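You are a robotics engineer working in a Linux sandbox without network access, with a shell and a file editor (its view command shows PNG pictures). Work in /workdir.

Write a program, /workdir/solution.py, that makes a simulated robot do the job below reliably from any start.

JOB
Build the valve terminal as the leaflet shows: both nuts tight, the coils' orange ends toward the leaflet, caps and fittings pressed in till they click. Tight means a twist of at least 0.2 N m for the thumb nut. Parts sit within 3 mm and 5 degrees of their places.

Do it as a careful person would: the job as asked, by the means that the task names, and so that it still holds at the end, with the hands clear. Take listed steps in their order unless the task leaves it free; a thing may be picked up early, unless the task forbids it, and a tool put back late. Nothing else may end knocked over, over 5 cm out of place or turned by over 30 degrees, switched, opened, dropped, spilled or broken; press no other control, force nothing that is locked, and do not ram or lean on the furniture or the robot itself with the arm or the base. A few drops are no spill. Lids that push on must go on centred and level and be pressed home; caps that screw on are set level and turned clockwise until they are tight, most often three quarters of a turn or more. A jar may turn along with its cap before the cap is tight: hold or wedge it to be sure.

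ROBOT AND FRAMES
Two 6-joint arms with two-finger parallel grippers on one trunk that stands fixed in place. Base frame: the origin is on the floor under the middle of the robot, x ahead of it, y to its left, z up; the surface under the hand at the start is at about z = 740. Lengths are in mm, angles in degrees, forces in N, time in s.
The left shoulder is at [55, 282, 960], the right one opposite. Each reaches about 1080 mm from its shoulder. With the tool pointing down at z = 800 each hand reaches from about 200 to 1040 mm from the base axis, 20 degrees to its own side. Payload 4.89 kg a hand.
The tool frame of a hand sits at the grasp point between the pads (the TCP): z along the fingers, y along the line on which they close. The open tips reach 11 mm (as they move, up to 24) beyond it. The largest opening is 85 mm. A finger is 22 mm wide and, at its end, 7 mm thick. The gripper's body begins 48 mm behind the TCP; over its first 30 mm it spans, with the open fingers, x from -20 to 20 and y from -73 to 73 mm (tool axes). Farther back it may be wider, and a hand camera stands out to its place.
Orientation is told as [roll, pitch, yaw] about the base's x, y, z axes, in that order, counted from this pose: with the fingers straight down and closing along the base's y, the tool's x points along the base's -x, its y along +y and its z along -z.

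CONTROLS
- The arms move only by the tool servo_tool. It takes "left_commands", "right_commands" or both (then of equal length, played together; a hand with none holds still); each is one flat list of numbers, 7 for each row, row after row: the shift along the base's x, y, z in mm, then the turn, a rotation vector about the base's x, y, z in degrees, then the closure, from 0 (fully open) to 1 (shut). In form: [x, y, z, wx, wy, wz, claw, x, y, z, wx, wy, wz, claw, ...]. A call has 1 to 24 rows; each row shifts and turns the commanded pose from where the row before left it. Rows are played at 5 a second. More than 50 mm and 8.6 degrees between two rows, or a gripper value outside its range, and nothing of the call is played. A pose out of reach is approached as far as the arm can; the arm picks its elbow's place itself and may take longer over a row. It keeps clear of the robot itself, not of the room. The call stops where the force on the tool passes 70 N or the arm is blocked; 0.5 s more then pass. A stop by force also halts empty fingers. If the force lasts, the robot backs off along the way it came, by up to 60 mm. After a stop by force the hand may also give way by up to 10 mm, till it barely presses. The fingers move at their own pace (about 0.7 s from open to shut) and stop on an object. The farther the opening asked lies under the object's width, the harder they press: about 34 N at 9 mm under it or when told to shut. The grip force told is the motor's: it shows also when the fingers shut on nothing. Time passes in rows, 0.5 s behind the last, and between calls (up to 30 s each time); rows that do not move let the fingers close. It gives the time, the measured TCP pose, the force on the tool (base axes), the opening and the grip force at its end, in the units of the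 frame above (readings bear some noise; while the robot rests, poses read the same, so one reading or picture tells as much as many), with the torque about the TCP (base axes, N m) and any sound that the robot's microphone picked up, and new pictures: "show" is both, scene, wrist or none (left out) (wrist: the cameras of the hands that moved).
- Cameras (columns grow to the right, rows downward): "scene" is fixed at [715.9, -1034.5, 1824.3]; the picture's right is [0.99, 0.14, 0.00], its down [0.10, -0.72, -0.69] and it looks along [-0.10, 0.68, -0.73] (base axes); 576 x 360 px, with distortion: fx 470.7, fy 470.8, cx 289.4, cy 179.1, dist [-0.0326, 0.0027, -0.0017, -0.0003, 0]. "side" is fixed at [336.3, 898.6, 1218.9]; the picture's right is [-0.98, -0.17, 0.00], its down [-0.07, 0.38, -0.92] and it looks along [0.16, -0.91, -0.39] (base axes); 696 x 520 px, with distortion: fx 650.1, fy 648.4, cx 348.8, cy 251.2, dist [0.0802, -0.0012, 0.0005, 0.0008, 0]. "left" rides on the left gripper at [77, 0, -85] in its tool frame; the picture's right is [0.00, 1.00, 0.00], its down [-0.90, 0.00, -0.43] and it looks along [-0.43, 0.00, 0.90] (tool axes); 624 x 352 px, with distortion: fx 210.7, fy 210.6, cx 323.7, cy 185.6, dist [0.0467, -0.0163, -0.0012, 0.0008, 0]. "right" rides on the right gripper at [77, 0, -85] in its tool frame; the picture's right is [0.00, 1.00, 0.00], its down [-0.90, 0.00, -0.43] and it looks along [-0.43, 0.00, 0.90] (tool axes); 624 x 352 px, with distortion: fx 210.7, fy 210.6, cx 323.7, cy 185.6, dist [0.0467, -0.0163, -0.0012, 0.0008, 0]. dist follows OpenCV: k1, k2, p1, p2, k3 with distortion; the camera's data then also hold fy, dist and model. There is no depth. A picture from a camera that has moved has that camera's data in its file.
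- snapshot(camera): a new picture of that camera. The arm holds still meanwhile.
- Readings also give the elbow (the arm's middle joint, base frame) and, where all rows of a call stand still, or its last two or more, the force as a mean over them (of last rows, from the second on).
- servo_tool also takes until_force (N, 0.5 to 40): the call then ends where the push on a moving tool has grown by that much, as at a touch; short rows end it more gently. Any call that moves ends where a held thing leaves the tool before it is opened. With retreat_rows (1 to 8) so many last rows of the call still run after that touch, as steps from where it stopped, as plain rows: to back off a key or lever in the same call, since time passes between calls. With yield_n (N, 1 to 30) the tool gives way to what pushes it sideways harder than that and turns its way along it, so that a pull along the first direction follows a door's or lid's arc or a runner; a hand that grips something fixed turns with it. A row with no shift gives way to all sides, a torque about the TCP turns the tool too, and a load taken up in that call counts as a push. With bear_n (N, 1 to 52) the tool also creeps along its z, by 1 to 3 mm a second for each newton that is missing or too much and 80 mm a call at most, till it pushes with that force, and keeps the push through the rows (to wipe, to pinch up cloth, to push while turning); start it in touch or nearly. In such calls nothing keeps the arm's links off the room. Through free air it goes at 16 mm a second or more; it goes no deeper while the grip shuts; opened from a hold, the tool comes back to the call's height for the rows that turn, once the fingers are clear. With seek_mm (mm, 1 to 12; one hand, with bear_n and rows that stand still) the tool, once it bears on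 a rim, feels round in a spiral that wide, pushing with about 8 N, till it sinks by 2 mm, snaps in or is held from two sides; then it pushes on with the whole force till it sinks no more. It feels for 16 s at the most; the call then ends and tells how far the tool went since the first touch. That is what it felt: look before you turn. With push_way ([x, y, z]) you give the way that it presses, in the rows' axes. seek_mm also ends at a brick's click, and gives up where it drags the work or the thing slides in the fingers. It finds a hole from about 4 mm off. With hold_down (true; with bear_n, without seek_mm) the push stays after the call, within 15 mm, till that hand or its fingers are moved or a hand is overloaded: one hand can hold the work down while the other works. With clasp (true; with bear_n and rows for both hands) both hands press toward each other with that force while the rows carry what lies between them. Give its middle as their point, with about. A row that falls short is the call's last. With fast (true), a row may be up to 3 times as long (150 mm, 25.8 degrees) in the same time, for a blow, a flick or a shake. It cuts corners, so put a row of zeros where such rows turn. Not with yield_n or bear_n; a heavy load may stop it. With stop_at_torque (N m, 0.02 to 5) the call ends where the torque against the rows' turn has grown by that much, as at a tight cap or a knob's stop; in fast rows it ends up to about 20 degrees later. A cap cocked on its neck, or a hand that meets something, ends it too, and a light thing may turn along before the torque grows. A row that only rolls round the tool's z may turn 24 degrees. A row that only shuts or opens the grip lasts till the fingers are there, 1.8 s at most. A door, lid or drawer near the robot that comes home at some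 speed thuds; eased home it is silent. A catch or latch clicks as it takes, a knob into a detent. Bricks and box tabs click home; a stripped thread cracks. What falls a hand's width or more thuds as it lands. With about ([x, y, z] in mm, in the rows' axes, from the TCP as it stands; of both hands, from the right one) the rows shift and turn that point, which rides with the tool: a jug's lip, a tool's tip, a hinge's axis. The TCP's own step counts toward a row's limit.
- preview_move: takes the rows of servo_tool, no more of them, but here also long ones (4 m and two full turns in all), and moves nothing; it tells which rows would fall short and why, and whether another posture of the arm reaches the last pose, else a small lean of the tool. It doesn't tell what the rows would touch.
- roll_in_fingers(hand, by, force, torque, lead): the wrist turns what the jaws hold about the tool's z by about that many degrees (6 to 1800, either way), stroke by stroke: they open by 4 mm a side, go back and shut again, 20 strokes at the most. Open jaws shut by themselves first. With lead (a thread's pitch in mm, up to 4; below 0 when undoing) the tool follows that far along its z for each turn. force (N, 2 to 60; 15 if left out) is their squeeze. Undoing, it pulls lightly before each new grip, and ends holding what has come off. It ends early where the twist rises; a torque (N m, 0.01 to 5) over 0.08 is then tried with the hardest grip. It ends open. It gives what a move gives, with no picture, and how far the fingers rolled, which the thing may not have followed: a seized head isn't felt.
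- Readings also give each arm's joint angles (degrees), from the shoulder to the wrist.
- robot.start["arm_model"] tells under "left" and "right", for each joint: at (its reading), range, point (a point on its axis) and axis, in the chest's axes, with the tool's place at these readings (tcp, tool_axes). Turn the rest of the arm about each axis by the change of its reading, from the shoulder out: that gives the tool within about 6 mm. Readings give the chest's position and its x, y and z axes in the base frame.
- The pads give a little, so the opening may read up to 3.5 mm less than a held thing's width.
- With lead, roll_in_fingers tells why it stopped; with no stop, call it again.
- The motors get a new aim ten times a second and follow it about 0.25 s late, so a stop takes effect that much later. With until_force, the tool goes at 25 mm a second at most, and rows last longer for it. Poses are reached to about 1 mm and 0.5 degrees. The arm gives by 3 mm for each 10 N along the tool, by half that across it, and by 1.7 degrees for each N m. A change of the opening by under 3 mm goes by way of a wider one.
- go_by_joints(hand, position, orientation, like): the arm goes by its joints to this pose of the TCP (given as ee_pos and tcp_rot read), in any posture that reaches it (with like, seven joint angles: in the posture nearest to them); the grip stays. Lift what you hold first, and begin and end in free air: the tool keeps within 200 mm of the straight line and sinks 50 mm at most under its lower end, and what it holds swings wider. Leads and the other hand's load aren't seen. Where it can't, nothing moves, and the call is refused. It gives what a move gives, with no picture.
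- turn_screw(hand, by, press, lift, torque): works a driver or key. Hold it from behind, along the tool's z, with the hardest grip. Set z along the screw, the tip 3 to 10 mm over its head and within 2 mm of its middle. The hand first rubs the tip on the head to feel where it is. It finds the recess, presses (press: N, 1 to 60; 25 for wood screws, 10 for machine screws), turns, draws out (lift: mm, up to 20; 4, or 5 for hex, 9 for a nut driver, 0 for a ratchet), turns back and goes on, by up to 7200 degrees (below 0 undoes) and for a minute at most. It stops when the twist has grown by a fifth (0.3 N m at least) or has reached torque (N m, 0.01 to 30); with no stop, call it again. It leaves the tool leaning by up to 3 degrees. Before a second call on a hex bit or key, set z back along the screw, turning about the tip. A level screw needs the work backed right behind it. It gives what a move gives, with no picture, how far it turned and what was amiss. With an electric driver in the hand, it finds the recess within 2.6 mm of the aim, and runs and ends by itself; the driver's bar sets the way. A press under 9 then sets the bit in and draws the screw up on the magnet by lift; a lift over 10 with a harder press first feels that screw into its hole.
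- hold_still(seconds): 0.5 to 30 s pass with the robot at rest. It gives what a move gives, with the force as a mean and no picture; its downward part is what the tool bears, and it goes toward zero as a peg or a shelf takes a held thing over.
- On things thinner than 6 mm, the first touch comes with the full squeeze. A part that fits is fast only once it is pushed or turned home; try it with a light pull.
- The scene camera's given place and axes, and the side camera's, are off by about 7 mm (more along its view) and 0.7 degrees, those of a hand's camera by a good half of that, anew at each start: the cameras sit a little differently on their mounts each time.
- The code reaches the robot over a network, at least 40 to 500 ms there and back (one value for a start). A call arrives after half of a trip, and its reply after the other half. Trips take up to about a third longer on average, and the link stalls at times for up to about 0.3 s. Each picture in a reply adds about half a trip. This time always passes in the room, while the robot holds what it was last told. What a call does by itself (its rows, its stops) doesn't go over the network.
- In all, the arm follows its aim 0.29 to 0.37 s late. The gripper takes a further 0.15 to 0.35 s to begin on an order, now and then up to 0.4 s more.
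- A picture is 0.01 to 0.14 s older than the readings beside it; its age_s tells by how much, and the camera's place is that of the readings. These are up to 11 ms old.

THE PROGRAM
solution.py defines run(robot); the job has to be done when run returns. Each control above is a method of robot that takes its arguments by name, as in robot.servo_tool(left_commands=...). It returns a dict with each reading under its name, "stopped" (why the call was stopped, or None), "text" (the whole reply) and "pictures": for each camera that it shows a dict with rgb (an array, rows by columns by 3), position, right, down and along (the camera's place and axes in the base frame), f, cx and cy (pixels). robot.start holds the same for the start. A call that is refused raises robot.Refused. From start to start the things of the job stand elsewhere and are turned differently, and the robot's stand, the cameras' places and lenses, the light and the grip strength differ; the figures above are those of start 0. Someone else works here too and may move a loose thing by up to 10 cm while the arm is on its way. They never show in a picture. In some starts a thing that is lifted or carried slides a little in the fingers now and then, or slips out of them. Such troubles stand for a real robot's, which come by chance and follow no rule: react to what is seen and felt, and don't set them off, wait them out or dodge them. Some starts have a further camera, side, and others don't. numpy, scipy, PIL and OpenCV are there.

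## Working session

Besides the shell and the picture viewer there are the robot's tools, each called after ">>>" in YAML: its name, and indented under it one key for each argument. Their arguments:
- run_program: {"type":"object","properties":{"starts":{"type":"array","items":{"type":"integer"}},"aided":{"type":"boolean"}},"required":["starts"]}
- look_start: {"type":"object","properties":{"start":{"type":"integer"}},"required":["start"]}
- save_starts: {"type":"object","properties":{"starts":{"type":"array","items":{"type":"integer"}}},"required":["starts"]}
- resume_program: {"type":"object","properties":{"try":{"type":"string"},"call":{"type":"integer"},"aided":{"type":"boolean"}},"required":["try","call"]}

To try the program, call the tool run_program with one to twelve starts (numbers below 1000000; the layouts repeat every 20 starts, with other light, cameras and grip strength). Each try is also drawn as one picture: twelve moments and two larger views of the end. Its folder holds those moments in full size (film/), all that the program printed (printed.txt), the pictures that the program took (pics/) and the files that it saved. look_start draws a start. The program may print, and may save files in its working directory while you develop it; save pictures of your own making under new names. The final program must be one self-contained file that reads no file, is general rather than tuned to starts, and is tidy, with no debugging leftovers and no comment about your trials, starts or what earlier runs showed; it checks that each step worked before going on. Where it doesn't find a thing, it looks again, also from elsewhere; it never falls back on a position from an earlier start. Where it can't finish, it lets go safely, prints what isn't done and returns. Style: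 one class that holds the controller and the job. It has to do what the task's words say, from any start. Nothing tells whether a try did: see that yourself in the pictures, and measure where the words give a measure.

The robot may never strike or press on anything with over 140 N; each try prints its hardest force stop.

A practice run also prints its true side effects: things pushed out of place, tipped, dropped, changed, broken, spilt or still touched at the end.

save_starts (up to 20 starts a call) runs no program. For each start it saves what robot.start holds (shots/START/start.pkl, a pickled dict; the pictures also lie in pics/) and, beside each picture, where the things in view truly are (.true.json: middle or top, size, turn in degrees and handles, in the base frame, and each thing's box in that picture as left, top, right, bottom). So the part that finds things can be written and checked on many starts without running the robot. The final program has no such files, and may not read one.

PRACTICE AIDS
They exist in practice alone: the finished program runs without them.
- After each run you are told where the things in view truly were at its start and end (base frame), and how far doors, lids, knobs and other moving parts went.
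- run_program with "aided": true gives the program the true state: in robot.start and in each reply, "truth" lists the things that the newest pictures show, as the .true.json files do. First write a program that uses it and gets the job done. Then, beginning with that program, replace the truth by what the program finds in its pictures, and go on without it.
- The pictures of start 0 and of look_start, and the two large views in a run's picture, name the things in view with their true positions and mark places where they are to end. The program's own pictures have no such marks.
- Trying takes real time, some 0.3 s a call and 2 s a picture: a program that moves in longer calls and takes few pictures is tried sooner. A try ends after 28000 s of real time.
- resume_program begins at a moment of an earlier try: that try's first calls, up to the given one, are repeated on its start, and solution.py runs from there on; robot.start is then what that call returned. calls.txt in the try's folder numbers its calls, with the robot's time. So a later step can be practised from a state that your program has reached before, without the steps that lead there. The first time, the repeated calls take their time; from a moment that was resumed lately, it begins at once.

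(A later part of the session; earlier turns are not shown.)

```bash
cd /workdir; cat src/a_* src/b_* src/c_*
```

```text
"""Builds the valve terminal: finds the parts with the hand cameras, plans grasps clear of the room, seats and checks them."""
from collections import Counter
from functools import lru_cache
from itertools import product
from types import SimpleNamespace as NS

import cv2
import numpy as np
from numpy.linalg import inv, norm
from scipy.ndimage import maximum_filter1d
from scipy.spatial import KDTree
from scipy.spatial.transform import Rotation

HANDS = ('left', 'right')
SIDE, OTHER = {'left': 1, 'right': -1}, {'left': 'right', 'right': 'left'}
DOWN = np.diag([-1.0, 1.0, -1.0])
UP = np.array([0.0, 0.0, 1.0])
FULL_WIDTH, TABLE_HEIGHT = 85.3, 740.0
LENS, LENS_AXIS = np.array([77.0, 0.0, -85.0]), np.array([-0.43, 0.0, 0.9])


def turn(*vector):
    return Rotation.from_rotvec(vector, degrees=True).as_matrix()


def rotvec(rotation):
    return Rotation.from_matrix(rotation).as_rotvec(degrees=True)


def frame(place=(0, 0, 0), rotation=np.eye(3)):
    pose = np.eye(4)
    pose[:3, :3], pose[:3, 3] = rotation, place
    return pose


def twist(vector):
    return frame(vector[:3], turn(*vector[3:]))


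def raised(pose, height):
    return frame((0, 0, height)) @ pose


def apply(pose, points):
    """Points carried by one pose, or by each of a stack of poses."""
    return np.asarray(points) @ np.swapaxes(pose[..., :3, :3], -1, -2) + (pose[:, None, :3, 3] if pose.ndim == 3 else pose[:3, 3])


def unit(vectors):
    return vectors / (norm(vectors, axis=-1, keepdims=True) + 1e-12)


def wrap(angle):
    return (angle + 180) % 360 - 180


def swing(start, end):
    """The shortest turn that takes one direction to another."""
    axis = np.cross(start, end)
    return turn(*unit(axis) * np.degrees(np.arctan2(norm(axis), np.dot(start, end))))


def heading(pose):
    return np.degrees(np.arctan2(pose[1, 0], pose[0, 0]))


def box(paint, x0, x1, y0, y1, z0, z1):
    ring = np.array([[x0, y0], [x1, y0], [x1, y1], [x0, y1]], float)
    return paint, np.c_[ring, [z0] * 4], np.c_[ring, [z1] * 4]


def rod(paint, radius, z0, z1, at=(0, 0), top=None, along_x=False, sides=20):
    angles = np.arange(sides) * 2 * np.pi / sides
    ring = np.c_[np.cos(angles), np.sin(angles)] * (1 + 3.3 / sides ** 2)
    low, high = np.c_[ring * radius + at, [z0] * sides], np.c_[ring * (top or radius) + at, [z1] * sides]
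    return (paint, low[:, [2, 0, 1]], high[:, [2, 0, 1]]) if along_x else (paint, low, high)


def spot(paint, radius, z, at=(0, 0)):
    return rod(paint, radius, z, z + 0.1, at, sides=12)


def shape(*solids):
    """Corners, faces and edges of a thing made of convex prisms."""
    corners, normals, offsets, ends, faces, owner, first = [], [], [], [], [], [], []
    for index, (_, low, high) in enumerate(solids):
        count, corner0, face0 = len(low), sum(map(len, corners)), sum(map(len, normals))
        i = np.arange(count)
        j = (i + 1) % count
        top = np.cross(low[1] - low[0], low[2] - low[1])
        corners.append(np.vstack([low, high]))
        normals.append(unit(np.vstack([np.cross(low[j] - low, high - low), -top, top])))
        offsets.append((normals[-1] * np.vstack([low, low[0], high[0]])).sum(1))
        ends.append(np.vstack([np.c_[i, j], np.c_[i, j] + count, np.c_[j, j + count]]) + corner0)
        faces.append(np.vstack([np.c_[i, [count] * count], np.c_[i, [count + 1] * count], np.c_[i, j]]) + face0)
        owner.append(np.c_[[index] * 3 * count, np.repeat([0, 1, 2], count)])
        first.append(face0)
    model = NS(solids=solids, corners=np.vstack(corners), normals=np.vstack(normals), offsets=np.concatenate(offsets),
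               ends=np.vstack(ends), faces=np.vstack(faces), first=np.array(first), paints=np.array([s[0] for s in solids]))
    model.owner, model.tier = np.vstack(owner).T
    model.sharp = (model.normals[model.faces[:, 0]] * model.normals[model.faces[:, 1]]).sum(1) < 0.4
    model.flat = np.array([norm(high[0] - low[0]) < 0.3 for _, low, high in solids])
    model.middles = np.array([(low.mean(0) + high.mean(0)) / 2 for _, low, high in solids])
    return model


def cast(model, pose, origin, directions):
    """How far each ray runs before it meets each solid of a model."""
    origin = (origin - pose[:3, 3]) @ pose[:3, :3]
    slope = (directions @ (pose[:3, :3] @ model.normals.T)).astype(np.float32)
    with np.errstate(divide='ignore', invalid='ignore'):
        run = (model.offsets - model.normals @ origin).astype(np.float32) / slope
    enter = np.maximum.reduceat(np.where(slope < 0, run, -np.inf), model.first, axis=1)
    leave = np.minimum.reduceat(np.where(slope >= 0, run, np.inf), model.first, axis=1)
    return np.where((enter < leave) & (enter > 0), enter, np.inf)


def project(view, points):
    local = (points - view.pose[:3, 3]) @ view.pose[:3, :3]
    depth = np.maximum(local[..., 2], 2)
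    x, y = local[..., 0] / depth, local[..., 1] / depth
    k1, k2, p1, p2, k3 = view.dist
    r2 = np.minimum(x * x + y * y, 3.6)
    gain = 1 + r2 * (k1 + r2 * (k2 + r2 * k3))
    return np.stack([x * gain + 2 * p1 * x * y + p2 * (r2 + 2 * x * x),
                     y * gain + 2 * p2 * x * y + p1 * (r2 + 2 * y * y)], -1) * view.focal + view.centre


def sample(image, pixels):
    pixels = np.clip(pixels, -1e4, 1e4).astype(np.float32)
    return cv2.remap(image, pixels[..., 0], pixels[..., 1], cv2.INTER_LINEAR, borderMode=cv2.BORDER_REPLICATE)


def tip_reach(width):
    """How far the finger tips stand beyond the TCP at this opening."""
    return np.sqrt(57.5 ** 2 - (width / 2 - 5.7) ** 2) - 33


def valve(paint, ports):
    return shape(box(paint, -40, 40, -13, 13, 0, 28.1), rod('olive', 4.4, 28.1, 63, (26, 0), sides=12),
                 *[spot('hole', 2.9, 28.1, (x, 0)) for x in (4, -29)],
                 *[rod('metal', 4.3, -52, -40, (y, 14), along_x=True, sides=12) for y in ports])


def tray(paint, length, width, *contents):
    x, y = length / 2, width / 2
    rims = ((-x, x, -y, 3 - y), (-x, x, y - 3, y), (-x, 3 - x, -y, y), (x - 3, x, -y, y))
    return shape(box(paint, 3 - x, x - 3, 3 - y, y - 3, 0, TRAY_FLOOR), *[box(paint, *rim, 0, TRAY_RIM) for rim in rims], *contents)


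def leaflet():
    """A leaning sheet on its stand; the origin is the middle of its lower edge."""
    ring = np.array([[0, 0], [142, 257], [189, 0]], float)
    return shape(('paper', np.insert(ring, 1, -210, axis=1), np.insert(ring, 1, 210, axis=1)))


def fingers(width):
    """Finger tips, fingers, outer and inner links and palm, as limits of boxes in the tool frame."""
    half, tip = width / 2, tip_reach(width)
    one_side = ((11, half, half + 7.5, tip - 7, tip), (11, half, half + 13, tip - 41, tip - 7),
                (14, half, half + 33, -80, tip - 41), (20, half - 2, half + 14, -80, tip - 45))
    return [(-x, x, *sorted([side * y0, side * y1]), z0, z1) for side in (1, -1) for x, y0, y1, z0, z1 in one_side] + [(-21, 21, -44, 44, -80, -48)]


@lru_cache(None)
def hand_points(width):
    """Points all over the hand, its camera and its wrist, the densest on the fingers."""
    bulk = [(-16, 16, -70, 70, -105, -62), (55, 105, -32, 32, -125, -70), (-58, 60, -35, 35, -125, -80), (-45, 45, -45, 45, -200, -100)]
    points = []
    for limits in fingers(width) + bulk:
        low, high = np.reshape(limits, (3, 2)).T
        gap = 4 if high[0] == 11 else 8 if low[2] == -80 else 15
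        grid = np.stack(np.meshgrid(*[np.linspace(a, b, int((b - a) / gap) + 2) for a, b in zip(low, high)]), -1).reshape(-1, 3)
        points.append(grid[((grid == low) | (grid == high)).any(1)])
    return np.vstack(points)


ROWS = (75, 25, -25, -75)
PORTS = ((24, 156), (-24, 156), (24, -158), (-30, -158))
STUDS = ((-12.5, 116), (-12.5, -116))
DECK, TRAY_FLOOR, TRAY_RIM, RACK_TOP, STEM = 24, 4, 9, 18, 15
CUP_TRAY = (90, -496, -DECK)
RACK_HOLES = ((55, 22), (55, -22), (8, 0), (-48, 0))
MODELS = {
    'blue valve': valve('blue', (0,)),
    'white valve': valve('white', (6.3, -6.3)),
    'bar': shape(box('steel', -130, 130, -9, 9, 0, 10), *[spot('hole', 3.5, 10, (x, 0)) for x in (116, -116)]),
    'nut': shape(rod('brass', 12.5, 5, 15.1), rod('brass', 7, 0, 5), spot('hole', 3.2, 15.1), spot('hole', 3.2, -0.1)),
    'coil': shape(box('black', -13, 13, -11.8, 11.8, 0, 26.1), box('orange', 13, 25.1, -9.8, 9.8, 5, 21.5),
                  spot('hole', 4.8, 26.1), spot('hole', 4.8, -0.1), spot('dial', 1.9, 21.5, (21.4, 0))),
    'cap': shape(rod('red', 9.5, 0, 13.8, top=8.1), spot('hole', 4.8, -0.1)),
    'silencer': shape(rod('brown', 7.7, 20.7, 49.6, top=6.4), rod('black', 7.8, 15, 20.7), rod('black', 3.2, 0, 15, sides=12)),
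    'gauge': shape(rod('black', 19.6, 26, 46), rod('dial', 18.6, 46, 46.2), rod('brass', 6.5, 15, 26), rod('metal', 3, 0, 15, sides=12)),
    'green fitting': shape(rod('green', 8.6, 15, 32.6, top=8.1), rod('metal', 4.8, 32.6, 46), rod('metal', 3, 0, 15, sides=12)),
    'manifold': shape(box('metal', -48, 48, -180, 180, -DECK, 0), *[box('gasket', -40, 40, y - 12.8, y + 12.8, 0, 0.1) for y in ROWS],
                      *[spot('disc', 3.5, 0.1, (x, y)) for x in (-12.5, 18, 31) for y in ROWS], *[spot('ring', 7.3, 0, at) for at in PORTS]),
    'posts': shape(*[rod('metal', radius, 0, height, at, sides=8) for at in STUDS for radius, height in ((7, 28), (3.2, 55))],
                   *[rod('metal', 2.7, 0, 10, (x, y), sides=8) for x in (4, -29) for y in ROWS], box('metal', -13, 13, -203, 203, -DECK, 8 - DECK)),
    'surroundings': shape(box('wall', 438, 700, -900, 900, -DECK, 900), box('wall', 30, 440, -900, -570, -DECK, 190),
                          box('wall', -100, 30, -900, -660, -DECK, 190)),
    'cup tray': tray('light', 242, 101, *[rod('cup', 20, TRAY_FLOOR, 33, (x, 0)) for x in (-72, 0, 72)]),
    'leaflet': leaflet(),
    'long tray': tray('light', 370, 84),
    'dark tray': tray('dark', 260, 151),
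    'yellow tray': tray('yellow', 161, 151),
    'rack': shape(box('beige', -75, 75, -38, 38, 0, RACK_TOP), *[spot('hole', 4, RACK_TOP, at) for at in RACK_HOLES]),
}
ROUND = ('nut', 'cap', 'silencer', 'gauge', 'green fitting')
FITTINGS = ('silencer', 'gauge', 'green fitting')
TRAYS = ('long tray', 'dark tray', 'yellow tray')
FURNITURE = ('leaflet', *TRAYS, 'rack')
SURE_MERIT, FAIR_MERIT, LEAST_MERIT = 0.52, 0.4, 0.27
KEY_SOLIDS = {'blue valve': (0,), 'white valve': (0, 1), 'coil': (1,), 'gauge': (0, 1)}
# The mark that tells top from underside: its place, the same place on the other face, how far beside it the face is plain,
# and from how far it can be made out.
MARKS = {'coil': ((21.4, 0, 21.5), (21.4, 0, 5), 5.5, 250), 'cap': ((0, 0, 0), (0, 0, 13.8), 6.5, 400)}
# Parts that look much the same when turned over, and the height about which they do.
WAISTS = {'coil': 13.1, 'cap': 6.9, 'nut': 10, 'green fitting': 23.8}
NEEDLE, VALVE_SLOPE = 135, 29.5
EDGE_SIGN = {'gasket': 1, 'disc': -1, 'ring': 1, 'hole': 1}

# Hue and its spread, then the ranges of saturation and value, once the table has its reference colour.
TABLE_COLOUR = np.array([127, 140, 151])
PAINTS = {
    'red': (1, 7, .38, 1, .12, .95), 'orange': (22, 6, .45, 1, .25, .95), 'brass': (44, 7, .42, .8, .15, 1.1),
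    'dull brass': (42, 6, .5, .8, .15, .55), 'brown': (37, 5, .35, .65, .14, .5), 'olive': (56, 14, .16, .42, .2, .7),
    'green': (137, 14, .22, .8, .12, .65), 'blue': (214, 6, .45, 1, .14, .9), 'white': (0, 999, 0, .07, .24, 1),
    'dial': (0, 999, 0, .09, .52, 1.2), 'black': (0, 999, 0, 1, .01, .25), 'hole': (0, 999, 0, 1, .01, .2),
    'steel': (215, 200, 0, .14, .13, .36), 'light': (0, 999, 0, .04, .45, .75), 'dark': (0, 999, 0, .05, .22, .42),
    'yellow': (42, 5, .55, 1, .5, .95), 'beige': (45, 12, .11, .2, .35, .85), 'paper': (45, 40, .03, .12, .4, .85),
}


def likeness(rgb, paint):
    """How well colours agree with paints (rows of PAINTS), from 0 to 1."""
    hue, saturation, value = np.moveaxis(cv2.cvtColor(rgb, cv2.COLOR_RGB2HSV), -1, 0)
    middle, spread, s0, s1, v0, v1 = np.moveaxis(np.asarray(paint, np.float32), -1, 0)
    value = value / 255 + 1e-3
    misfit = (wrap(hue - middle) / spread) ** 2 + ((saturation - np.clip(saturation, s0, s1)) / 0.045) ** 2
    return np.exp(-0.5 * (misfit + (np.log(value / np.clip(value, v0, v1)) / 0.18) ** 2))


def surface(solid, count, rng):
    """Random points on a prism, their normals and the prism's area."""
    _, low, high = solid
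    low_next, high_next = np.roll(low, -1, 0), np.roll(high, -1, 0)
    facets = np.concatenate([np.stack(np.broadcast_arrays(*corners), 1) for corners in (
        (low, low_next, high), (low_next, high_next, high), (low.mean(0), low_next, low), (high.mean(0), high, high_next))])
    normals = np.cross(facets[:, 1] - facets[:, 0], facets[:, 2] - facets[:, 0])
    areas = norm(normals, axis=1) / 2
    chosen = rng.choice(len(areas), count, p=areas / areas.sum())
    points = (facets[chosen] * rng.dirichlet([1, 1, 1], count)[..., None]).sum(1)
    return points, unit(normals[chosen]), areas.sum()


def stencils(model, body=48, rim=24, count=160):
    """For many viewing directions: points on the painted faces, and pairs of points astride the silhouette."""
    rng = np.random.default_rng(0)
    painted = [index for index, paint in enumerate(model.paints) if paint in PAINTS]
    points, normals, areas = zip(*[surface(model.solids[index], 300, rng) for index in painted])
    points, normals, weights, owner = np.vstack(points), np.vstack(normals), np.repeat(areas, 300) ** 0.7, np.repeat(painted, 300)
    height = 1 - (2 * np.arange(count) + 1) / count
    angle = np.arange(count) * np.pi * (3 - np.sqrt(5))
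    directions = np.c_[np.sqrt(1 - height ** 2)[:, None] * np.c_[np.cos(angle), np.sin(angle)], height]
    middle, size = model.corners.mean(0), np.ptp(model.corners, axis=0).max()
    colours = np.array([PAINTS.get(paint, PAINTS['hole']) for paint in model.paints], np.float32)
    places, paints, step = [], [], 1.8 + size / 120
    for direction in directions:
        eye = middle + direction * (250 + 2 * size)
        met = cast(model, np.eye(4), eye, unit(points - eye)).min(1)
        chance = weights * np.maximum(normals @ direction, 0) * (met > norm(points - eye, axis=1) - 0.05) + 1e-9
        inside = rng.choice(len(points), body, p=chance / chance.sum())
        view = NS(pose=frame(eye, swing(UP, -direction)), focal=np.array([500, 500]), centre=np.array([0, 0]), dist=np.zeros(5))
        edge, pixels, normal, solid = outline(view, model, np.eye(4), gap=np.clip(size / 20, 1, 8))
        outward = np.c_[normal, 0 * solid] @ view.pose[:3, :3].T * step
        chance = np.isinf(cast(model, np.eye(4), eye, unit(edge + outward - eye)).min(1)) * np.isin(solid, painted) + 1e-9
        pairs = np.searchsorted(np.cumsum(chance) / chance.sum(), (np.arange(rim) + 0.5) / rim)
        places.append(np.vstack([points[inside], (edge - outward)[pairs], (edge + outward)[pairs]]))
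        paints.append(colours[np.r_[owner[inside], solid[pairs], solid[pairs]]])
    return NS(directions=directions, places=np.array(places), paints=np.array(paints), middle=middle, body=body, rim=rim)


@lru_cache(None)
def skin(kind):
    """Points all over a part."""
    rng, model = np.random.default_rng(0), MODELS[kind]
    return np.vstack([model.corners[::3], *[surface(solid, 120, rng)[0] for solid, flat in zip(model.solids, model.flat) if not flat]])


def within(kind, points, margin):
    """Which points, in a part's own frame, lie inside it or less than the margin outside."""
    model = MODELS[kind]
    return (np.maximum.reduceat(points @ model.normals.T - model.offsets, model.first, axis=-1) < margin).any(-1)


def overlap(kind, pose, other_kind, other_pose):
    between = inv(other_pose) @ pose
    return max(within(other_kind, apply(between, skin(kind)), -1).mean(), within(kind, apply(inv(between), skin(other_kind)), -1).mean()) > 0.04 or \
        norm(apply(between, MODELS[kind].middles[0]) - MODELS[other_kind].middles[0]) < 10


# For each kind of part: how far above its seat it is clear of it, the height of its top, the opening at which the finger tips
# can touch that top, whether it clicks, and where it may be gripped (solid, axis along which the fingers close, extra cost).
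KINDS = {
    'blue valve': NS(lead=13, top=28.1, straddle=0, clicks=False, zones=((0, 1, 0), (1, 0, 7))),
    'white valve': NS(lead=13, top=28.1, straddle=0, clicks=False, zones=((0, 1, 0), (1, 0, 7))),
    'bar': NS(lead=30, top=10, straddle=0, clicks=False, zones=((0, 1, 0), (0, 2, 3))),
    'nut': NS(lead=20, top=15, straddle=10, clicks=False, zones=((0, 1, 0),)),
    'coil': NS(lead=39, top=26, straddle=14, clicks=False, zones=((0, 1, 0), (0, 0, 1.5), (0, 2, 3))),
    'cap': NS(lead=13, top=13.8, straddle=0, clicks=True, zones=((0, 1, 0),)),
    'silencer': NS(lead=19, top=50, straddle=0, clicks=True, zones=((0, 1, 0),)),
    'gauge': NS(lead=19, top=46, straddle=0, clicks=True, zones=((0, 1, 0),)),
    'green fitting': NS(lead=19, top=46, straddle=0, clicks=True, zones=((0, 1, 0),)),
}
NUT_TRAVEL, NUT_TORQUE, TIGHT, STEADY_PULL = 5.3, 0.32, 0.2, 10

# The leaflet's steps: each part and its seat in the manifold's frame, whose x points to the leaflet.
STEPS = [
    *[(kind, frame((0, y, 0))) for kind, y in zip(('blue valve', 'white valve', 'white valve', 'blue valve'), ROWS)],
    ('bar', frame((STUDS[0][0], 0, 28.2), turn(0, 0, 90))),
    *[('nut', frame((*at, 38.3))) for at in STUDS],
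    *[('coil', frame((26, y, 28.3))) for y in ROWS],
    *[('cap', frame((26, y, 54.3))) for y in ROWS],
    *[(kind, frame((*at, -14.5))) for kind, at in zip(('silencer', 'silencer', 'gauge', 'green fitting'), PORTS)],
]
CELL, MAP_CORNER, MAP_SIZE = 1.5, np.array([100.0, -900.0]), (760, 1200)
MARGINS, MARGIN_COSTS = (0.5, 2, 4.5, 8, 14), (np.inf, 9, 3.5, 1.2, 0.35, 0)
LEAST_GAP, LOOK_RISE, HANDY_SPOT, MOST_TROUBLES = 2.5, 65, (450, 0), 8
WRIST, WRIST_LINK, WRIST_OFFSET, SHORTEST, LONGEST, SHOULDER_ROOM = 242, 100, 127, 235, 808, 300


def likewise(kind, pose):
    """The poses of a part that cannot be told from this one."""
    if kind in ROUND and abs(pose[2, 2]) < 0.99:
        axis = pose[:3, 2]
        level = unit(np.cross(UP, axis))
        pose = frame(pose[:3, 3], np.c_[np.cross(level, axis), level, axis])
    return pose @ np.array([frame(rotation=turn(0, 0, yaw)) for yaw in range(0, 360, 15 if kind in ROUND else 180 if kind == 'bar' else 360)])


@lru_cache(None)
def grasps(kind):
    """Tool poses in a part's frame that grip it, the firmest first."""
    model, found = MODELS[kind], []
    for solid, axis, extra in KINDS[kind].zones:
        corners = np.vstack(model.solids[solid][1:])
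        if (kind, axis) == ('coil', 0):
            corners = model.corners
        low, high = corners.min(0), corners.max(0)
        centre, size, closing = (low + high) / 2, high - low, np.eye(3)[axis]
        extent = size * (1 - closing) * ([0, 0, 1] if len(model.solids[solid][1]) > 4 else 1)
        contact = centre + np.stack(np.meshgrid(*[np.linspace(-e / 2, e / 2, int(e) + 1) for e in extent]), -1).reshape(-1, 3)
        width, tip = size[axis], tip_reach(size[axis])
        near = hand_points(round(width + 2 * LEAST_GAP))
        near = near[near[:, 2] > -60][::2]
        straight = -UP if axis < 2 else np.eye(3)[1]
        shifts = (0, -3, 3, -6, 6, -9, 9) if size.max() < 50 else (0, -8, 8, -16, 16, -25, 25)
        for sign, angle, shift, depth in product((1,) if kind in ROUND else (1, -1), range(0, 360, 15), shifts, (10, 7, 4, 2, 0, -2, -5)):
            along = turn(*closing * angle) @ straight
            rotation = np.c_[np.cross(sign * closing, along), sign * closing, along]
            tool = frame(centre - rotation @ [shift, 0, tip - depth], rotation)
            touched = (contact - tool[:3, 3]) @ rotation
            touched = touched[(abs(touched[:, 0]) < 10) & (touched[:, 2] < tip - 1) & (touched[:, 2] > tip - 36)]
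            hold = len(touched) ** (1 / np.count_nonzero(extent))
            if hold >= 6:
                weight = (centre - tool[:3, 3]) @ rotation
                cost = extra + 12 / hold + (touched[:, 0].mean() / 6) ** 2 + (weight[0] / 20) ** 2
                if not within(kind, apply(tool, near[:: 1 if extra else 5]), 0.5).any():
                    found.append(NS(tool=tool, width=width, cost=cost))
    return sorted(found, key=lambda grasp: grasp.cost)


def shown(view, pixels):
    """Whether pixels lie in the picture and are not behind the hand."""
    if not hasattr(view, 'open'):
        return np.ones(pixels.shape[:-1], bool)
    index = np.clip(np.rint(pixels), 0, np.array(view.open.shape[::-1]) - 1).astype(int)
    return view.open[index[..., 1], index[..., 0]] > 0


def outline(view, model, pose, others=(), gap=1.5):
    """Points on the edges of a model that a view shows, their pixels, outward normals in the picture and solids."""
    eye = view.pose[:3, 3]
    front = (model.normals @ ((eye - pose[:3, 3]) @ pose[:3, :3]) > model.offsets)[model.faces]
    seen = (front[:, 0] != front[:, 1]) | (front.all(1) & model.sharp)
    edges = np.flatnonzero(np.where(model.flat[model.owner], (model.tier < 2) & front[:, 1], seen))
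    ends = apply(pose, model.corners)[model.ends[edges]]
    lengths = np.minimum(norm(project(view, ends[:, 1]) - project(view, ends[:, 0]), axis=1), 700)
    run = np.r_[0, np.cumsum(lengths)]
    stations = np.arange(gap / 2, run[-1], gap)
    index = np.searchsorted(run, stations, 'right') - 1
    along, owner = (ends[:, 1] - ends[:, 0])[index], model.owner[edges[index]]
    points = ends[index, 0] + along * ((stations - run[index]) / lengths[index])[:, None]
    pixels, directions = project(view, points), unit(points - eye)
    depth = cast(model, pose, eye, directions)
    depth[np.arange(len(owner)), owner] = np.inf
    depth[:, model.flat] = np.inf
    depth = np.hstack([depth, *[cast(*other, eye, directions) for other in others]]).min(1)
    keep = shown(view, pixels) & (depth > norm(points - eye, axis=1) - 0.3)
    points, pixels, along, owner = points[keep], pixels[keep], along[keep], owner[keep]
    normal = unit(project(view, points + along * 1e-3) - pixels)[:, ::-1] * [1, -1]
    normal *= np.sign(((pixels - project(view, apply(pose, model.middles[owner]))) * normal).sum(1) + 1e-9)[:, None]
    return points, pixels, normal, owner


def edge_misses(view, model, pose, reach, others=()):
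    """For each outline point: how a shift of it moves its picture, how far off the nearest true edge is, and how clear that is."""
    points, pixels, normal, owner = outline(view, model, pose, others)
    if not len(points):
        return points, points, np.zeros(0), np.zeros(0)
    steps = np.arange(-reach - 1, reach + 1.01, 0.5)
    profile = sample(view.image, pixels[:, None] + normal[:, None] * steps[:, None])
    slope = profile[:, 2:] - profile[:, :-2]
    sign = np.array([EDGE_SIGN.get(paint, 0) for paint in model.paints])[owner, None]
    slope = np.where(sign == 0, norm(slope, axis=2), slope.sum(2) * sign * 0.58)
    peaks = (slope[:, 1:-1] >= slope[:, :-2]) & (slope[:, 1:-1] > slope[:, 2:])
    best = np.argmax(np.where(peaks, slope[:, 1:-1], 0) * np.exp(-(steps[2:-2] / reach) ** 2), 1)
    row = np.arange(len(best))
    before, peak, after = (slope[row, best + k] for k in range(3))
    miss = steps[best + 2] + 0.25 * np.clip((before - after) / np.minimum(before - 2 * peak + after, -1e-6), -1, 1)
    pull = np.stack([((project(view, points + 0.01 * axis) - pixels) * normal).sum(1) * 100 for axis in np.eye(3)], 1)
    return points, pull, miss, peaks[row, best] * np.maximum(peak, 0) ** 2 / (peak ** 2 + 64)


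def levers(pose, points, pull):
    """How the pictures of points move with a shift and a turn of a frame."""
    pull = pull @ pose[:3, :3]
    return np.c_[pull, np.radians(np.cross(apply(inv(pose), points), pull))]


def robust_step(matrix, miss, weight, scale, slack, drift):
    """Least squares that discounts outliers and keeps the whole drift within about the slack; also the share of edges met."""
    step, prior = np.zeros(len(drift)), np.diag(1 / np.square(slack, dtype=float))
    for _ in range(6):
        trust = weight / (1 + ((matrix @ step - miss) / scale) ** 2)
        step = np.linalg.solve(matrix.T @ (matrix * trust[:, None]) + prior, matrix.T @ (trust * miss) - prior @ drift)
    return step, (weight * np.exp(-((matrix @ step - miss) / 0.7) ** 2)).sum() / max(len(miss), 1)


def fit(views, model, pose, slack, others=(), reaches=(4, 3, 2, 1.5), axes=None):
    """Draws a model onto the edges in the views. The slack counts along and about the given axes, by default the base's."""
    pivot = frame(apply(pose, model.middles[0])) if axes is None else axes
    held, drift, quality = inv(pivot) @ pose, np.zeros(6), 0.0
    for reach in reaches:
        points, pull, miss, weight = map(np.concatenate, zip(*[edge_misses(view, model, pivot @ held, reach, others) for view in views]))
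        step, quality = robust_step(levers(pivot, points, pull), miss, weight, reach / 4, slack, drift)
        pivot, drift = pivot @ twist(step), drift + step
    return pivot @ held, quality


def resemblance(views, model, poses, others=()):
    """How much the views look like the model at each pose: the right paints inside, and contrast along the silhouette."""
    if not hasattr(model, 'stencils'):
        model.stencils = stencils(model)
    sheet = model.stencils
    body, rim = slice(sheet.body), slice(sheet.body, sheet.body + sheet.rim)
    sums = np.zeros((4, len(poses)))
    for view in views:
        eye = view.pose[:3, 3]
        towards = eye - apply(poses, sheet.middle[None])[:, 0]
        index = (np.einsum('pji,pj->pi', poses[:, :3, :3], towards) @ sheet.directions.T).argmax(1)
        points = apply(poses, sheet.places[index])
        pixels = project(view, points)
        colours, seen = sample(view.image, pixels), shown(view, pixels)
        for other in others:
            met = cast(*other, eye, unit(points - eye).reshape(-1, 3)).min(1).reshape(seen.shape)
            seen &= (met > norm(points - eye, axis=2) - 3) | (np.arange(seen.shape[1]) >= rim.stop)
        like = likeness(colours, sheet.paints[index])
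        inner, outer = colours[:, rim], colours[:, rim.stop:]
        contrast = 1 - np.exp(-(norm(inner - outer, axis=2) / (0.06 * norm(inner + outer, axis=2) + 6)) ** 2)
        border = contrast * (0.4 + 0.6 * like[:, rim]) * (1 - 0.25 * like[:, rim.stop:])
        astride = seen[:, rim] & seen[:, rim.stop:]
        sums += np.array([(like * seen)[:, body].mean(1), seen[:, body].mean(1), (border * astride).mean(1), astride.mean(1)]) / norm(towards, axis=1) ** 2
    doubt = 0.08 / min(norm(view.pose[:3, 3] - poses[0, :3, 3]) for view in views) ** 2
    return sums[0] / (sums[1] + doubt) * (0.2 + 0.8 * sums[2] / (sums[3] + doubt))


def merit(views, kind, pose, share, others=()):
    """How sure it is that a thing is at a pose, given the share of its edges that were met."""
    value = resemblance(views, MODELS[kind], pose[None], others)[0] * (0.35 + share)
    if kind in MARKS:
        marked, plain, radius, limit = MARKS[kind]
        agreement = []
        for place, opposite in ((marked, plain), (plain, marked)):
            points, contrasts = apply(pose, np.add(place, [[0, 0, 0], [0, radius, 0], [0, -radius, 0]])), []
            for view in views:
                pixels, towards = project(view, points), view.pose[:3, 3] - points[0]
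                facing = unit(towards) @ unit(points[0] - apply(pose, opposite))
                if shown(view, pixels).all() and facing > max(0.5, norm(towards) / limit):
                    centre, *beside = sample(view.image, pixels[None])[0]
                    contrasts.append(min(norm(centre - colour) / norm(centre + colour + 10) for colour in beside))
            if contrasts:
                agreement.append(abs((place is marked) - np.exp(-(np.mean(contrasts) / 0.08) ** 2)))
        value *= 0.5 + 0.5 * np.mean(agreement or [pose[2, 2] > -0.8])
    return value


def read_dial(views, pose):
    """Turns a gauge's pose about its axis so that the needle lies as the leaflet shows it."""
    angles = np.radians(np.arange(360))
    points = apply(pose, np.stack(np.broadcast_arrays(*np.outer([np.cos(angles), np.sin(angles)], np.arange(6, 13)).reshape(2, 360, -1), 46.3), -1))
    redness = np.zeros(360)
    for view in views:
        pixels = project(view, points)
        if unit(view.pose[:3, 3] - points[0, 0]) @ pose[:3, 2] > 0.5:
            colours = sample(view.image, pixels)
            redness += ((colours[..., 0] - colours[..., 1]) * shown(view, pixels)).mean(1) / norm(view.pose[:3, 3] - points[0, 0])
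    redness = sum(np.roll(redness, shift) for shift in range(-4, 5))
    return pose @ frame(rotation=turn(0, 0, redness.argmax() - NEEDLE)) if redness.any() else pose


def restings(kind):
    """Turns that put a thing on each side that it can rest on."""
    upturned = turn(0, -VALVE_SLOPE * ('valve' in kind), 0) @ turn(180, 0, 0)
    sides = [np.eye(3), turn(90, 0, 0), upturned, turn(-90, 0, 0), turn(0, 90, 0), turn(0, -90, 0)]
    return sides[:1 if kind in FURNITURE else 2 if kind == 'bar' else 3 if kind in ROUND else 6]


def turned_over(kind, pose):
    return pose @ frame((0, 0, 2 * WAISTS[kind]), turn(180, 0, 0))


def tilt(pose):
    return np.degrees(np.arccos(np.clip(pose[2, 2], -1, 1)))


def lowest(kind, poses):
    return apply(poses, MODELS[kind].corners)[..., 2].min(-1)


def middle(kind, pose):
    return apply(pose, MODELS[kind].middles[0])
```

```bash
cd /workdir; cat src/d_* src/e_*
```

```text
class ValveTerminal:
    """Drives the two arms and builds the terminal."""

    class Trouble(Exception):
        """A step went wrong and has to be tried again."""

    def __init__(self, robot):
        self.robot, self.reply, self.heard = robot, robot.start, ''
        self.random = np.random.default_rng(0)
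        chest = np.array(robot.start['chest position'], float)
        self.shoulder = {hand: chest + [60, 420 * SIDE[hand], 0] for hand in HANDS}
        self.claw = {hand: 0.0 for hand in HANDS}
        self.mount, self.balance = {}, {hand: np.ones(3, np.float32) for hand in HANDS}
        self.deck, self.table, self.fixtures, self.calibrated = None, TABLE_HEIGHT, {}, False
        self.parts = [NS(kind=kind, seat=seat, pose=None, merit=0, seated=False) for kind, seat in STEPS]
        self.busy, self.load, self.parked = None, None, set()
        self.failed_poses, self.disputed, self.focus = [], [], None

    # Moving

    def tool(self, hand):
        return frame(self.reply[hand + '_ee_pos'], Rotation.from_euler('xyz', self.reply[hand + '_tcp_rot'], degrees=True).as_matrix() @ DOWN)

    def width(self, hand):
        return float(np.clip(self.reply[hand + '_grip_width'], 0, FULL_WIDTH))

    def attitude(self, hand, pose):
        """A tool pose as place, lean and yaw, the yaw counted within the range of the last joint."""
        lean, arm = swing(-UP, pose[:3, 2]), self.posture(hand, pose)
        yaw = heading(lean.T @ pose[:3, :3] @ DOWN)
        return np.r_[pose[:3, 3], rotvec(lean)[:2], arm.roll + arm.pan + wrap(yaw - arm.roll - arm.pan)]

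    def pose_of(self, attitude):
        return frame(attitude[:3], turn(*attitude[3:5], 0) @ turn(0, 0, attitude[5]) @ DOWN)

    def servo(self, hand, rows, show=False, **options):
        """Plays rows of shifts and turns. Gives why they were stopped, or None."""
        for first in range(0, len(rows), 24):
            numbers = [float(number) for row in rows[first:first + 24] for number in (*row, self.claw[hand])]
            pictures = {'show': 'wrist'} if show and first + 24 >= len(rows) else {}
            self.reply = self.robot.servo_tool(**{hand + '_commands': numbers}, **options, **pictures)
            self.heard += ''.join(line for line in self.reply['text'].split('\n') if 'heard' in line)
            if self.reply['stopped']:
                break
        if self.load and self.load.hand == hand and self.width(hand) < 0.5 * self.load.width:
            part, self.load = self.load.part, None
            raise self.Trouble(f'the {part.kind} slipped out of the fingers')
        return self.reply['stopped']

    def follow(self, hand, corners, step=45, still=1, **options):
        """Goes from where the tool is through these attitudes."""
        path = [self.attitude(hand, self.tool(hand))]
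        for corner in corners:
            change = abs(corner - path[-1])
            if change.max() > 0.02:
                count = int(max(norm(change[:3]) / step, (norm(change[3:5]) + change[5]) / 8)) + 1
                path += list(np.linspace(path[-1], corner, count + 1)[1:])
        poses = [self.pose_of(attitude) for attitude in path]
        rows = [[*(after[:3, 3] - before[:3, 3]), *rotvec(after[:3, :3] @ before[:3, :3].T)] for before, after in zip(poses, poses[1:])]
        return self.servo(hand, rows + [[0] * 6] * max(still, not rows), **options)

    def move(self, hand, goal, **options):
        return self.follow(hand, [self.attitude(hand, goal)], **options)

    def lower(self, hand, goal, force=5, step=4):
        """Goes straight to a pose, but stops at a touch."""
        return self.move(hand, goal, step=step, still=0, until_force=force)

    def lift(self, hand, height, **options):
        return self.move(hand, raised(self.tool(hand), height), **{'step': 15, **options})

    def trim(self, hand, goal, within=0.45):
        """Takes out the error that a move has left."""
        for _ in range(4):
            tool = self.tool(hand)
            shift, rotation = goal[:3, 3] - tool[:3, 3], rotvec(goal[:3, :3] @ tool[:3, :3].T)
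            if norm(shift * [1, 1, 0.5]) < within and norm(rotation) < 0.4:
                break
            if norm(shift) > 8 or norm(rotation) > 4:
                self.move(hand, goal, step=20)
            else:
                self.servo(hand, [[*shift * 0.8, *rotation * 0.8], [0] * 6])

    def travel(self, hand, goal, **options):
        """Goes to a pose over everything in between, the other hand out of the way."""
        if OTHER[hand] not in self.parked:
            self.park(OTHER[hand])
        self.busy = hand
        self.parked.discard(hand)
        for _ in range(2):
            stopped = self.follow(hand, self.route(hand, goal), **options)
            if stopped:
                self.lift(hand, 30)
                raise self.Trouble(f'a move was stopped: {stopped}')
            if norm((self.tool(hand) - goal)[:3, 3]) < 12:
                return
        self.failed_poses.append(goal)
        raise self.Trouble('a pose is out of reach')

    def park(self, hand):
        goal = frame((430, 560 * SIDE[hand], self.table + 260), DOWN)
        self.follow(hand, self.route(hand, goal) if self.deck is not None else [self.attitude(hand, goal)])
        self.parked.add(hand)

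    def set_opening(self, hand, width):
        """Sets the opening that the next rows ask for."""
        self.claw[hand] = float(np.clip(1 - width / FULL_WIDTH, 0, 1))

    def open_to(self, hand, width):
        self.set_opening(hand, width)
        self.servo(hand, [[0] * 6])

    # Looking

    def look(self, hand):
        """A view from the hand's camera where it is now."""
        picture = (self.reply.get('pictures') or {}).get(hand) or self.robot.snapshot(camera=hand)['pictures'][hand]
        tool, axes = self.tool(hand), Rotation.from_matrix(np.c_[picture['right'], picture['down'], picture['along']]).as_matrix()
        view = NS(hand=hand, tool=tool, width=self.width(hand), wrist=frame(tool[:3, 3], axes), rgb=picture['rgb'],
                  focal=np.array([picture['f'], picture.get('fy', picture['f'])]), centre=np.array([picture['cx'], picture['cy']]),
                  dist=np.array(picture.get('dist', np.zeros(5)), float))
        self.mount.setdefault(hand, inv(view.wrist) @ frame(picture['position'], axes))
        return self.develop(view)

    def develop(self, view):
        """Gives a view its place, its colours and its mask of the hand, by the camera's present calibration."""
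        view.pose = view.wrist @ self.mount[view.hand]
        view.image = cv2.GaussianBlur(view.rgb.astype(np.float32), (0, 0), 0.5) * self.balance[view.hand]
        view.open = np.zeros(view.rgb.shape[:2], np.uint8)
        view.open[3:-3, 3:-3] = 1
        for limits in fingers(view.width):
            corners = np.vstack(box('black', *np.add(limits, [-1, 1] * 3))[1:])
            cv2.fillConvexPoly(view.open, cv2.convexHull(np.rint(project(view, apply(view.tool, corners))).astype(np.int32)), 0)
        return view

    def look_from(self, hand, pose):
        """A view from this tool pose, or from as near to it as is clear and within reach."""
        obstacles = self.obstacles(self.things())
        for _ in range(40):
            stretch, outward = self.posture(hand, pose).stretch, unit((pose[:3, 3] - self.shoulder[hand]) * [1, 1, 0])
            if not SHORTEST < stretch < LONGEST - 10:
                pose = frame(outward * (10 if stretch <= SHORTEST else -10)) @ pose
            elif self.room(obstacles, raised(pose, -15)[None], 0)[0] < len(MARGINS):
                pose = frame((-7, 0, 7)) @ pose
        self.set_opening(hand, 0)
        self.travel(hand, pose, still=2, show=True)
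        return self.look(hand)

    def look_at(self, hand, place, yaw, lean, distance):
        rotation = turn(*lean, 0) @ turn(0, 0, yaw) @ DOWN
        return self.look_from(hand, frame(place - rotation @ (LENS + distance * unit(np.array([-0.3, 0, 0.95]))), rotation))

    # Finding things

    def things(self, skip=None):
        """Models and poses of all that stands in the work area."""
        placed = [(part.kind, part.pose) for part in self.parts if part is not skip and part.pose is not None]
        return [(MODELS[kind], pose) for kind, pose in [*self.fixtures.items(), *placed]]

    def screens(self, place, skip=None, within=110):
        """The things that may hide a part at this place."""
        return [(model, pose) for model, pose in self.things(skip) if np.ptp(model.corners[:, 2]) > 12 and
                norm((place - apply(pose, np.clip(apply(inv(pose), place), model.corners.min(0), model.corners.max(0))))[:2]) < within]

    def best_views(self, views, place, count=4, others=()):
        """The nearest views that show a place."""
        around = place + 9 * np.vstack([np.eye(3), -np.eye(3)[:2]])

        def worth(view):
            eye = view.pose[:3, 3]
            seen = shown(view, project(view, around))
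            for other in others:
                met = cast(*other, eye, unit(around - eye)).min(1)
                seen &= met > norm(around - eye, axis=1) - 8
            return seen.mean() ** 2 * (seen.mean() > 0.3) / norm(place - eye)
        ranked = sorted(((worth(view), index) for index, view in enumerate(views)), reverse=True)
        return [views[index] for value, index in ranked[:count] if value > 0]

    def evidence(self, views, paints, heights, ground):
        """For each paint and height, a map of how well the views agree that this paint is there."""
        xs, ys = self.deck[0, 3] + np.arange(-330, 430, 2.5), self.deck[1, 3] + np.arange(-560, 560, 2.5)
        maps = NS(xs=xs, ys=ys, heights=heights, paints={paint: [] for paint in paints})
        for height in heights:
            points = np.stack(np.broadcast_arrays(xs[:, None], ys, self.table + height), -1)
            total, sums = np.zeros(points.shape[:2]), {paint: np.zeros(points.shape[:2]) for paint in paints}
            under = ground[self.cells(points)] - self.table
            free = under < height + np.where(under < DECK - 2, 4, -5)
            for view in views:
                eye, pixels = view.pose[:3, 3], project(view, points)
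                distance = norm(points - eye, axis=2)
                seen = shown(view, pixels) & (distance < 520) & free
                if 'leaflet' in self.fixtures:
                    seen[seen] = cast(MODELS['leaflet'], self.fixtures['leaflet'], eye, unit(points[seen] - eye))[:, 0] > distance[seen]
                if seen.any():
                    colours, weight = sample(view.image, pixels)[seen][None], (250 / distance[seen]) ** 4
                    total[seen] += weight
                    for paint in paints:
                        sums[paint][seen] += weight * likeness(colours, PAINTS[paint])[0]
            for paint in paints:
                maps.paints[paint].append((sums[paint] / (total + 0.03)).astype(np.float32))
        return maps

    def key_paint(self, kind, solid):
        return 'dull brass' if kind == 'nut' else MODELS[kind].paints[solid]

    def seeds(self, maps, kind, solid, count):
        """Places (and turns, if it is long) where one solid of a thing may be."""
        _, low, high = MODELS[kind].solids[solid]
        length, width, _ = np.ptp(np.vstack([low, high]), axis=0) / 2.5
        found = []
        for yaw in np.arange(0, 180, 15 if length < 50 else 5) if length > 1.5 * width or length > 40 else [None]:
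            span = np.arange(-int(length * 0.6 + 6), int(length * 0.6 + 7))
            x, y = np.moveaxis(np.stack(np.meshgrid(span, span, indexing='ij'), -1) @ turn(0, 0, yaw or 0)[:2, :2], -1, 0)
            beyond = np.hypot(x, y) - width / 2 if kind in ROUND else np.maximum(abs(x) - length / 2, abs(y) - width / 2)
            inner, outer = beyond < -0.3, (beyond > 1) & (beyond < 4)
            kernel = (inner / inner.sum() - 0.6 * outer / outer.sum()).astype(np.float32)
            for height, layer in zip(maps.heights, maps.paints[self.key_paint(kind, solid)]):
                response = cv2.filter2D(layer, -1, kernel, borderType=cv2.BORDER_CONSTANT)
                for i, j in np.argwhere((response > 0.15) & (response >= cv2.dilate(response, np.ones((9, 9))))):
                    found.append((response[i, j], np.array([maps.xs[i], maps.ys[j], self.table + height]), yaw))
        kept = []
        for _, place, yaw in sorted(found, key=lambda seed: -seed[0]):
            if len(kept) < count and all(norm((place - other)[:2]) > 10 + length / 2 for other, _ in kept):
                kept.append((place, yaw))
        return kept

    def guesses(self, kind, solid, place, yaw):
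        """For each side that a thing can rest on, poses that put one of its solids at a place, at that height or on the table."""
        sets = []
        for rest in restings(kind):
            if yaw is None:
                yaws = [0] if kind in ROUND and abs(rest[2, 2]) > 0.5 else np.arange(0, 360, 20)
            else:
                yaws = yaw + np.arange(0, 360, 90)
            turns = [turn(0, 0, angle) @ rest for angle in yaws]
            poses = np.array([frame(place - rotation @ MODELS[kind].middles[solid], rotation) for rotation in turns])
            resting = poses.copy()
            resting[:, 2, 3] += self.table - lowest(kind, poses)
            sets.append(resting if kind in FURNITURE else np.concatenate([resting, poses[lowest(kind, poses) > self.table]]))
        return sets

    def climb(self, views, kind, pose, spread, rounds=4, count=90):
        """Improves a pose by trying random ones around it, nearer each round."""
        for index in range(rounds):
            steps = self.random.normal(size=(count, 6)) * spread * 0.7 ** index * self.random.random((count, 1))
            steps[0] = 0
            centre, poses = middle(kind, pose), np.tile(np.eye(4), (count, 1, 1))
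            poses[:, :3, :3] = Rotation.from_rotvec(steps[:, 3:], degrees=True).as_matrix() @ pose[:3, :3]
            poses[:, :3, 3] = centre + steps[:, :3] - poses[:, :3, :3] @ MODELS[kind].middles[0]
            poses[:, 2, 3] += np.maximum(self.table - lowest(kind, poses), 0)
            scores = resemblance(views, MODELS[kind], poses)
            pose = poses[scores.argmax()]
        return pose, scores.max()

    def settle(self, views, kind, pose, others, ground):
        """Fits a pose to the edges; a thing that rests level is set exactly level. Gives the pose and its merit."""
        model = MODELS[kind]
        if kind in FURNITURE:
            pose, share = fit(views, model, pose, [8, 8, 0.01, 0.001, 0.001, 4], others, (8, 5, 3, 2))
            return pose, merit(views, kind, pose, share, others)
        free, share = fit(views, model, pose, [4, 4, 3, 6, 6, 8], others)
        options = [(free, merit(views, kind, free, share, others), 1)]
        rest = max((rest[2] for rest in restings(kind)), key=lambda up: up @ free[2, :3])
        if kind in ROUND and abs(free[2, 2]) < 0.7:
            rest = unit(free[2, :3] * [1, 1, 0])
        if rest @ free[2, :3] > np.cos(np.radians(16)):
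            rotation = swing(free[:3, :3] @ rest, UP) @ free[:3, :3]
            level = frame(middle(kind, free) - rotation @ model.middles[0], rotation)
            above = lowest(kind, level) - self.table
            floors = [floor for floor in (0, TRAY_FLOOR) if abs(above - floor) < 3.5]
            for floor in floors or [above]:
                trial, share = fit(views, model, raised(level, floor - above), [3, 3, 0.02 if floors else 3, 0.02, 0.02, 5], others, (3, 2, 1.5))
                even = floors and abs(ground[self.cells(apply(trial, skin(kind)))] - self.table - floor).max() < 1
                options.append((trial, merit(views, kind, trial, share, others), 1.3 if even else 1.08))
        return max(options, key=lambda option: option[1] * option[2])[:2]

    def search(self, views, kind, starts, ground=None):
        """Refines guessed poses. Gives those at which the views show a thing of this kind, the likeliest first, with their merits."""
        model, found = MODELS[kind], []
        size = np.ptp(model.corners, axis=0).max()
        spread = np.r_[np.array([5, 5, 4]) * (1 + size / 250), [min(14, 900 / size)] * 3]
        for sets in starts:
            place = apply(sets[0], model.corners.mean(0)[None])[:, 0].mean(0)
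            others = self.screens(place)
            near = [view for view in views if view.pose[0, 3] > self.deck[0, 3]] if kind == 'leaflet' else self.best_views(views, place, 5, others)
            if not near:
                continue
            rough = []
            for poses in sets:
                scores = resemblance(near, model, poses)
                if scores.max() > 0.1:
                    rough.append(self.climb(near, kind, poses[scores.argmax()], spread * [1, 1, kind not in FURNITURE, 0, 0, 1]))
            best = max([score for _, score in rough], default=0)
            rough = [pose for pose, score in rough if score > max(0.2, 0.75 * best)]
            if kind not in FURNITURE:
                rough += [self.climb(near, kind, pose, spread * 0.8)[0] for pose in rough if self.plausible(kind, pose, ground, 12)]
            fitted = [self.settle(near, kind, pose, others, ground) for pose in rough if self.plausible(kind, pose, ground, 12)]
            if fitted and kind in WAISTS:
                fitted.append(self.settle(near, kind, turned_over(kind, max(fitted, key=lambda item: item[1])[0]), others, ground))
            for pose, value in fitted:
                if self.plausible(kind, pose, ground, 5):
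                    found.append((read_dial(near, pose) if kind == 'gauge' else pose, value * self.odds(kind, pose, ground)))
        return sorted(found, key=lambda item: -item[1])

    def odds(self, kind, pose, ground):
        """How much a pose is to be believed beforehand: most if it is upright and not sunk into the table or a tray."""
        if ground is None:
            return 1
        sunk = min(np.median(ground[self.cells(apply(pose, skin(kind)))]), self.table + TRAY_FLOOR) - lowest(kind, pose)
        return (1 if tilt(pose) < 1 else 0.9) * (0.6 if sunk > 3 and kind not in FITTINGS else 1)

    def plausible(self, kind, pose, ground, doubt):
        """Whether a part at this pose would rest on something and not be sunk into it."""
        if ground is None:
            return True
        points = apply(pose, skin(kind))
        if kind in FITTINGS and tilt(pose) < 15:
            points = np.vstack([points[points[:, 2] > pose[2, 3] + STEM], pose[:3, 3] + [0, 0, STEM]])
            if abs(pose[2, 3] - self.table - TRAY_FLOOR / 2) < doubt:
                return np.percentile(points[:, 2] - ground[self.cells(points)], 25) > -doubt
        gaps = points[:, 2] - ground[self.cells(points)]
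        return np.percentile(gaps, 25) > -doubt and gaps.min() < doubt + 2

    def starts(self, maps, kind, count):
        """Guessed poses: some for each seed in the maps, and for fittings one for each hole of the rack."""
        starts = [self.guesses(kind, solid, place, yaw) for solid in KEY_SOLIDS.get(kind, (0,)) for place, yaw in self.seeds(maps, kind, solid, count)]
        if kind in FITTINGS and 'rack' in self.fixtures:
            starts += [[(self.fixtures['rack'] @ frame((*at, RACK_TOP - STEM)))[None]] for at in RACK_HOLES]
        return starts

    def find_parts(self, views, spare):
        """Gives each loose part a pose from these views, or none. So many spare seeds are tried for each kind."""
        loose = [part for part in self.parts if not part.seated]
        last = [(part.kind, part.pose) for part in loose if part.pose is not None]
        for part in loose:
            part.pose, part.merit = None, 0
        kinds, ground, found = sorted({part.kind for part in loose}), self.relief(self.things()), []
        paints = {self.key_paint(kind, solid) for kind in kinds for solid in KEY_SOLIDS.get(kind, (0,))}
        maps = self.evidence(views, paints, (7, 16, 27, 38, 48) + ((60, 72, 84) if len(loose) < len(self.parts) else ()), ground)
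        for kind in kinds:
            starts = self.starts(maps, kind, sum(part.kind == kind for part in self.parts) + spare * (2 if kind == 'gauge' else 1))
            starts += [[pose[None]] for other, pose in last if other == kind]
            found += [(value, kind, pose) for pose, value in self.search(views, kind, starts, ground)]
        for value, kind, pose in sorted(found, key=lambda item: -item[0] * 0.75 ** self.disputes(*item[1:])):
            free = [part for part in loose if part.kind == kind and part.pose is None]
            if free and value > LEAST_MERIT and not any(overlap(kind, pose, part.kind, part.pose) for part in self.parts if part.pose is not None):
                free[0].pose, free[0].merit = pose, value

    def disputes(self, kind, pose):
        """How often a close look or the fingers have not found a part of this kind at this pose."""
        return sum(other == kind and norm(middle(kind, pose) - middle(kind, where)) < 4 and pose[:3, 2] @ where[:3, 2] > 0.9
                   for other, where in self.disputed)

    def find_furniture(self, views):
        """Finds the leaflet, which stands behind the manifold, then the trays and the rack."""
        behind = [[np.array([self.deck @ frame((x, y + shift, -DECK), turn(0, 0, yaw))
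                             for x in range(200, 310, 12) for shift in (-20, 0, 20) for yaw in (-6, 0, 6)])] for y in (-60, 0, 60)]
        last, maps = {kind: self.fixtures.pop(kind) for kind in FURNITURE if kind in self.fixtures}, None
        for kind in FURNITURE:
            if kind != 'leaflet' and maps is None:
                maps = self.evidence(views, [MODELS[name].paints[0] for name in FURNITURE[1:]], (10,), self.relief(self.things()))
            starts = behind if kind == 'leaflet' else self.starts(maps, kind, 4)
            found = self.search(views, kind, starts + ([[last[kind][None]]] if kind in last else []))
            if found or kind in last:
                self.fixtures[kind] = found[0][0] if found else last[kind]
```

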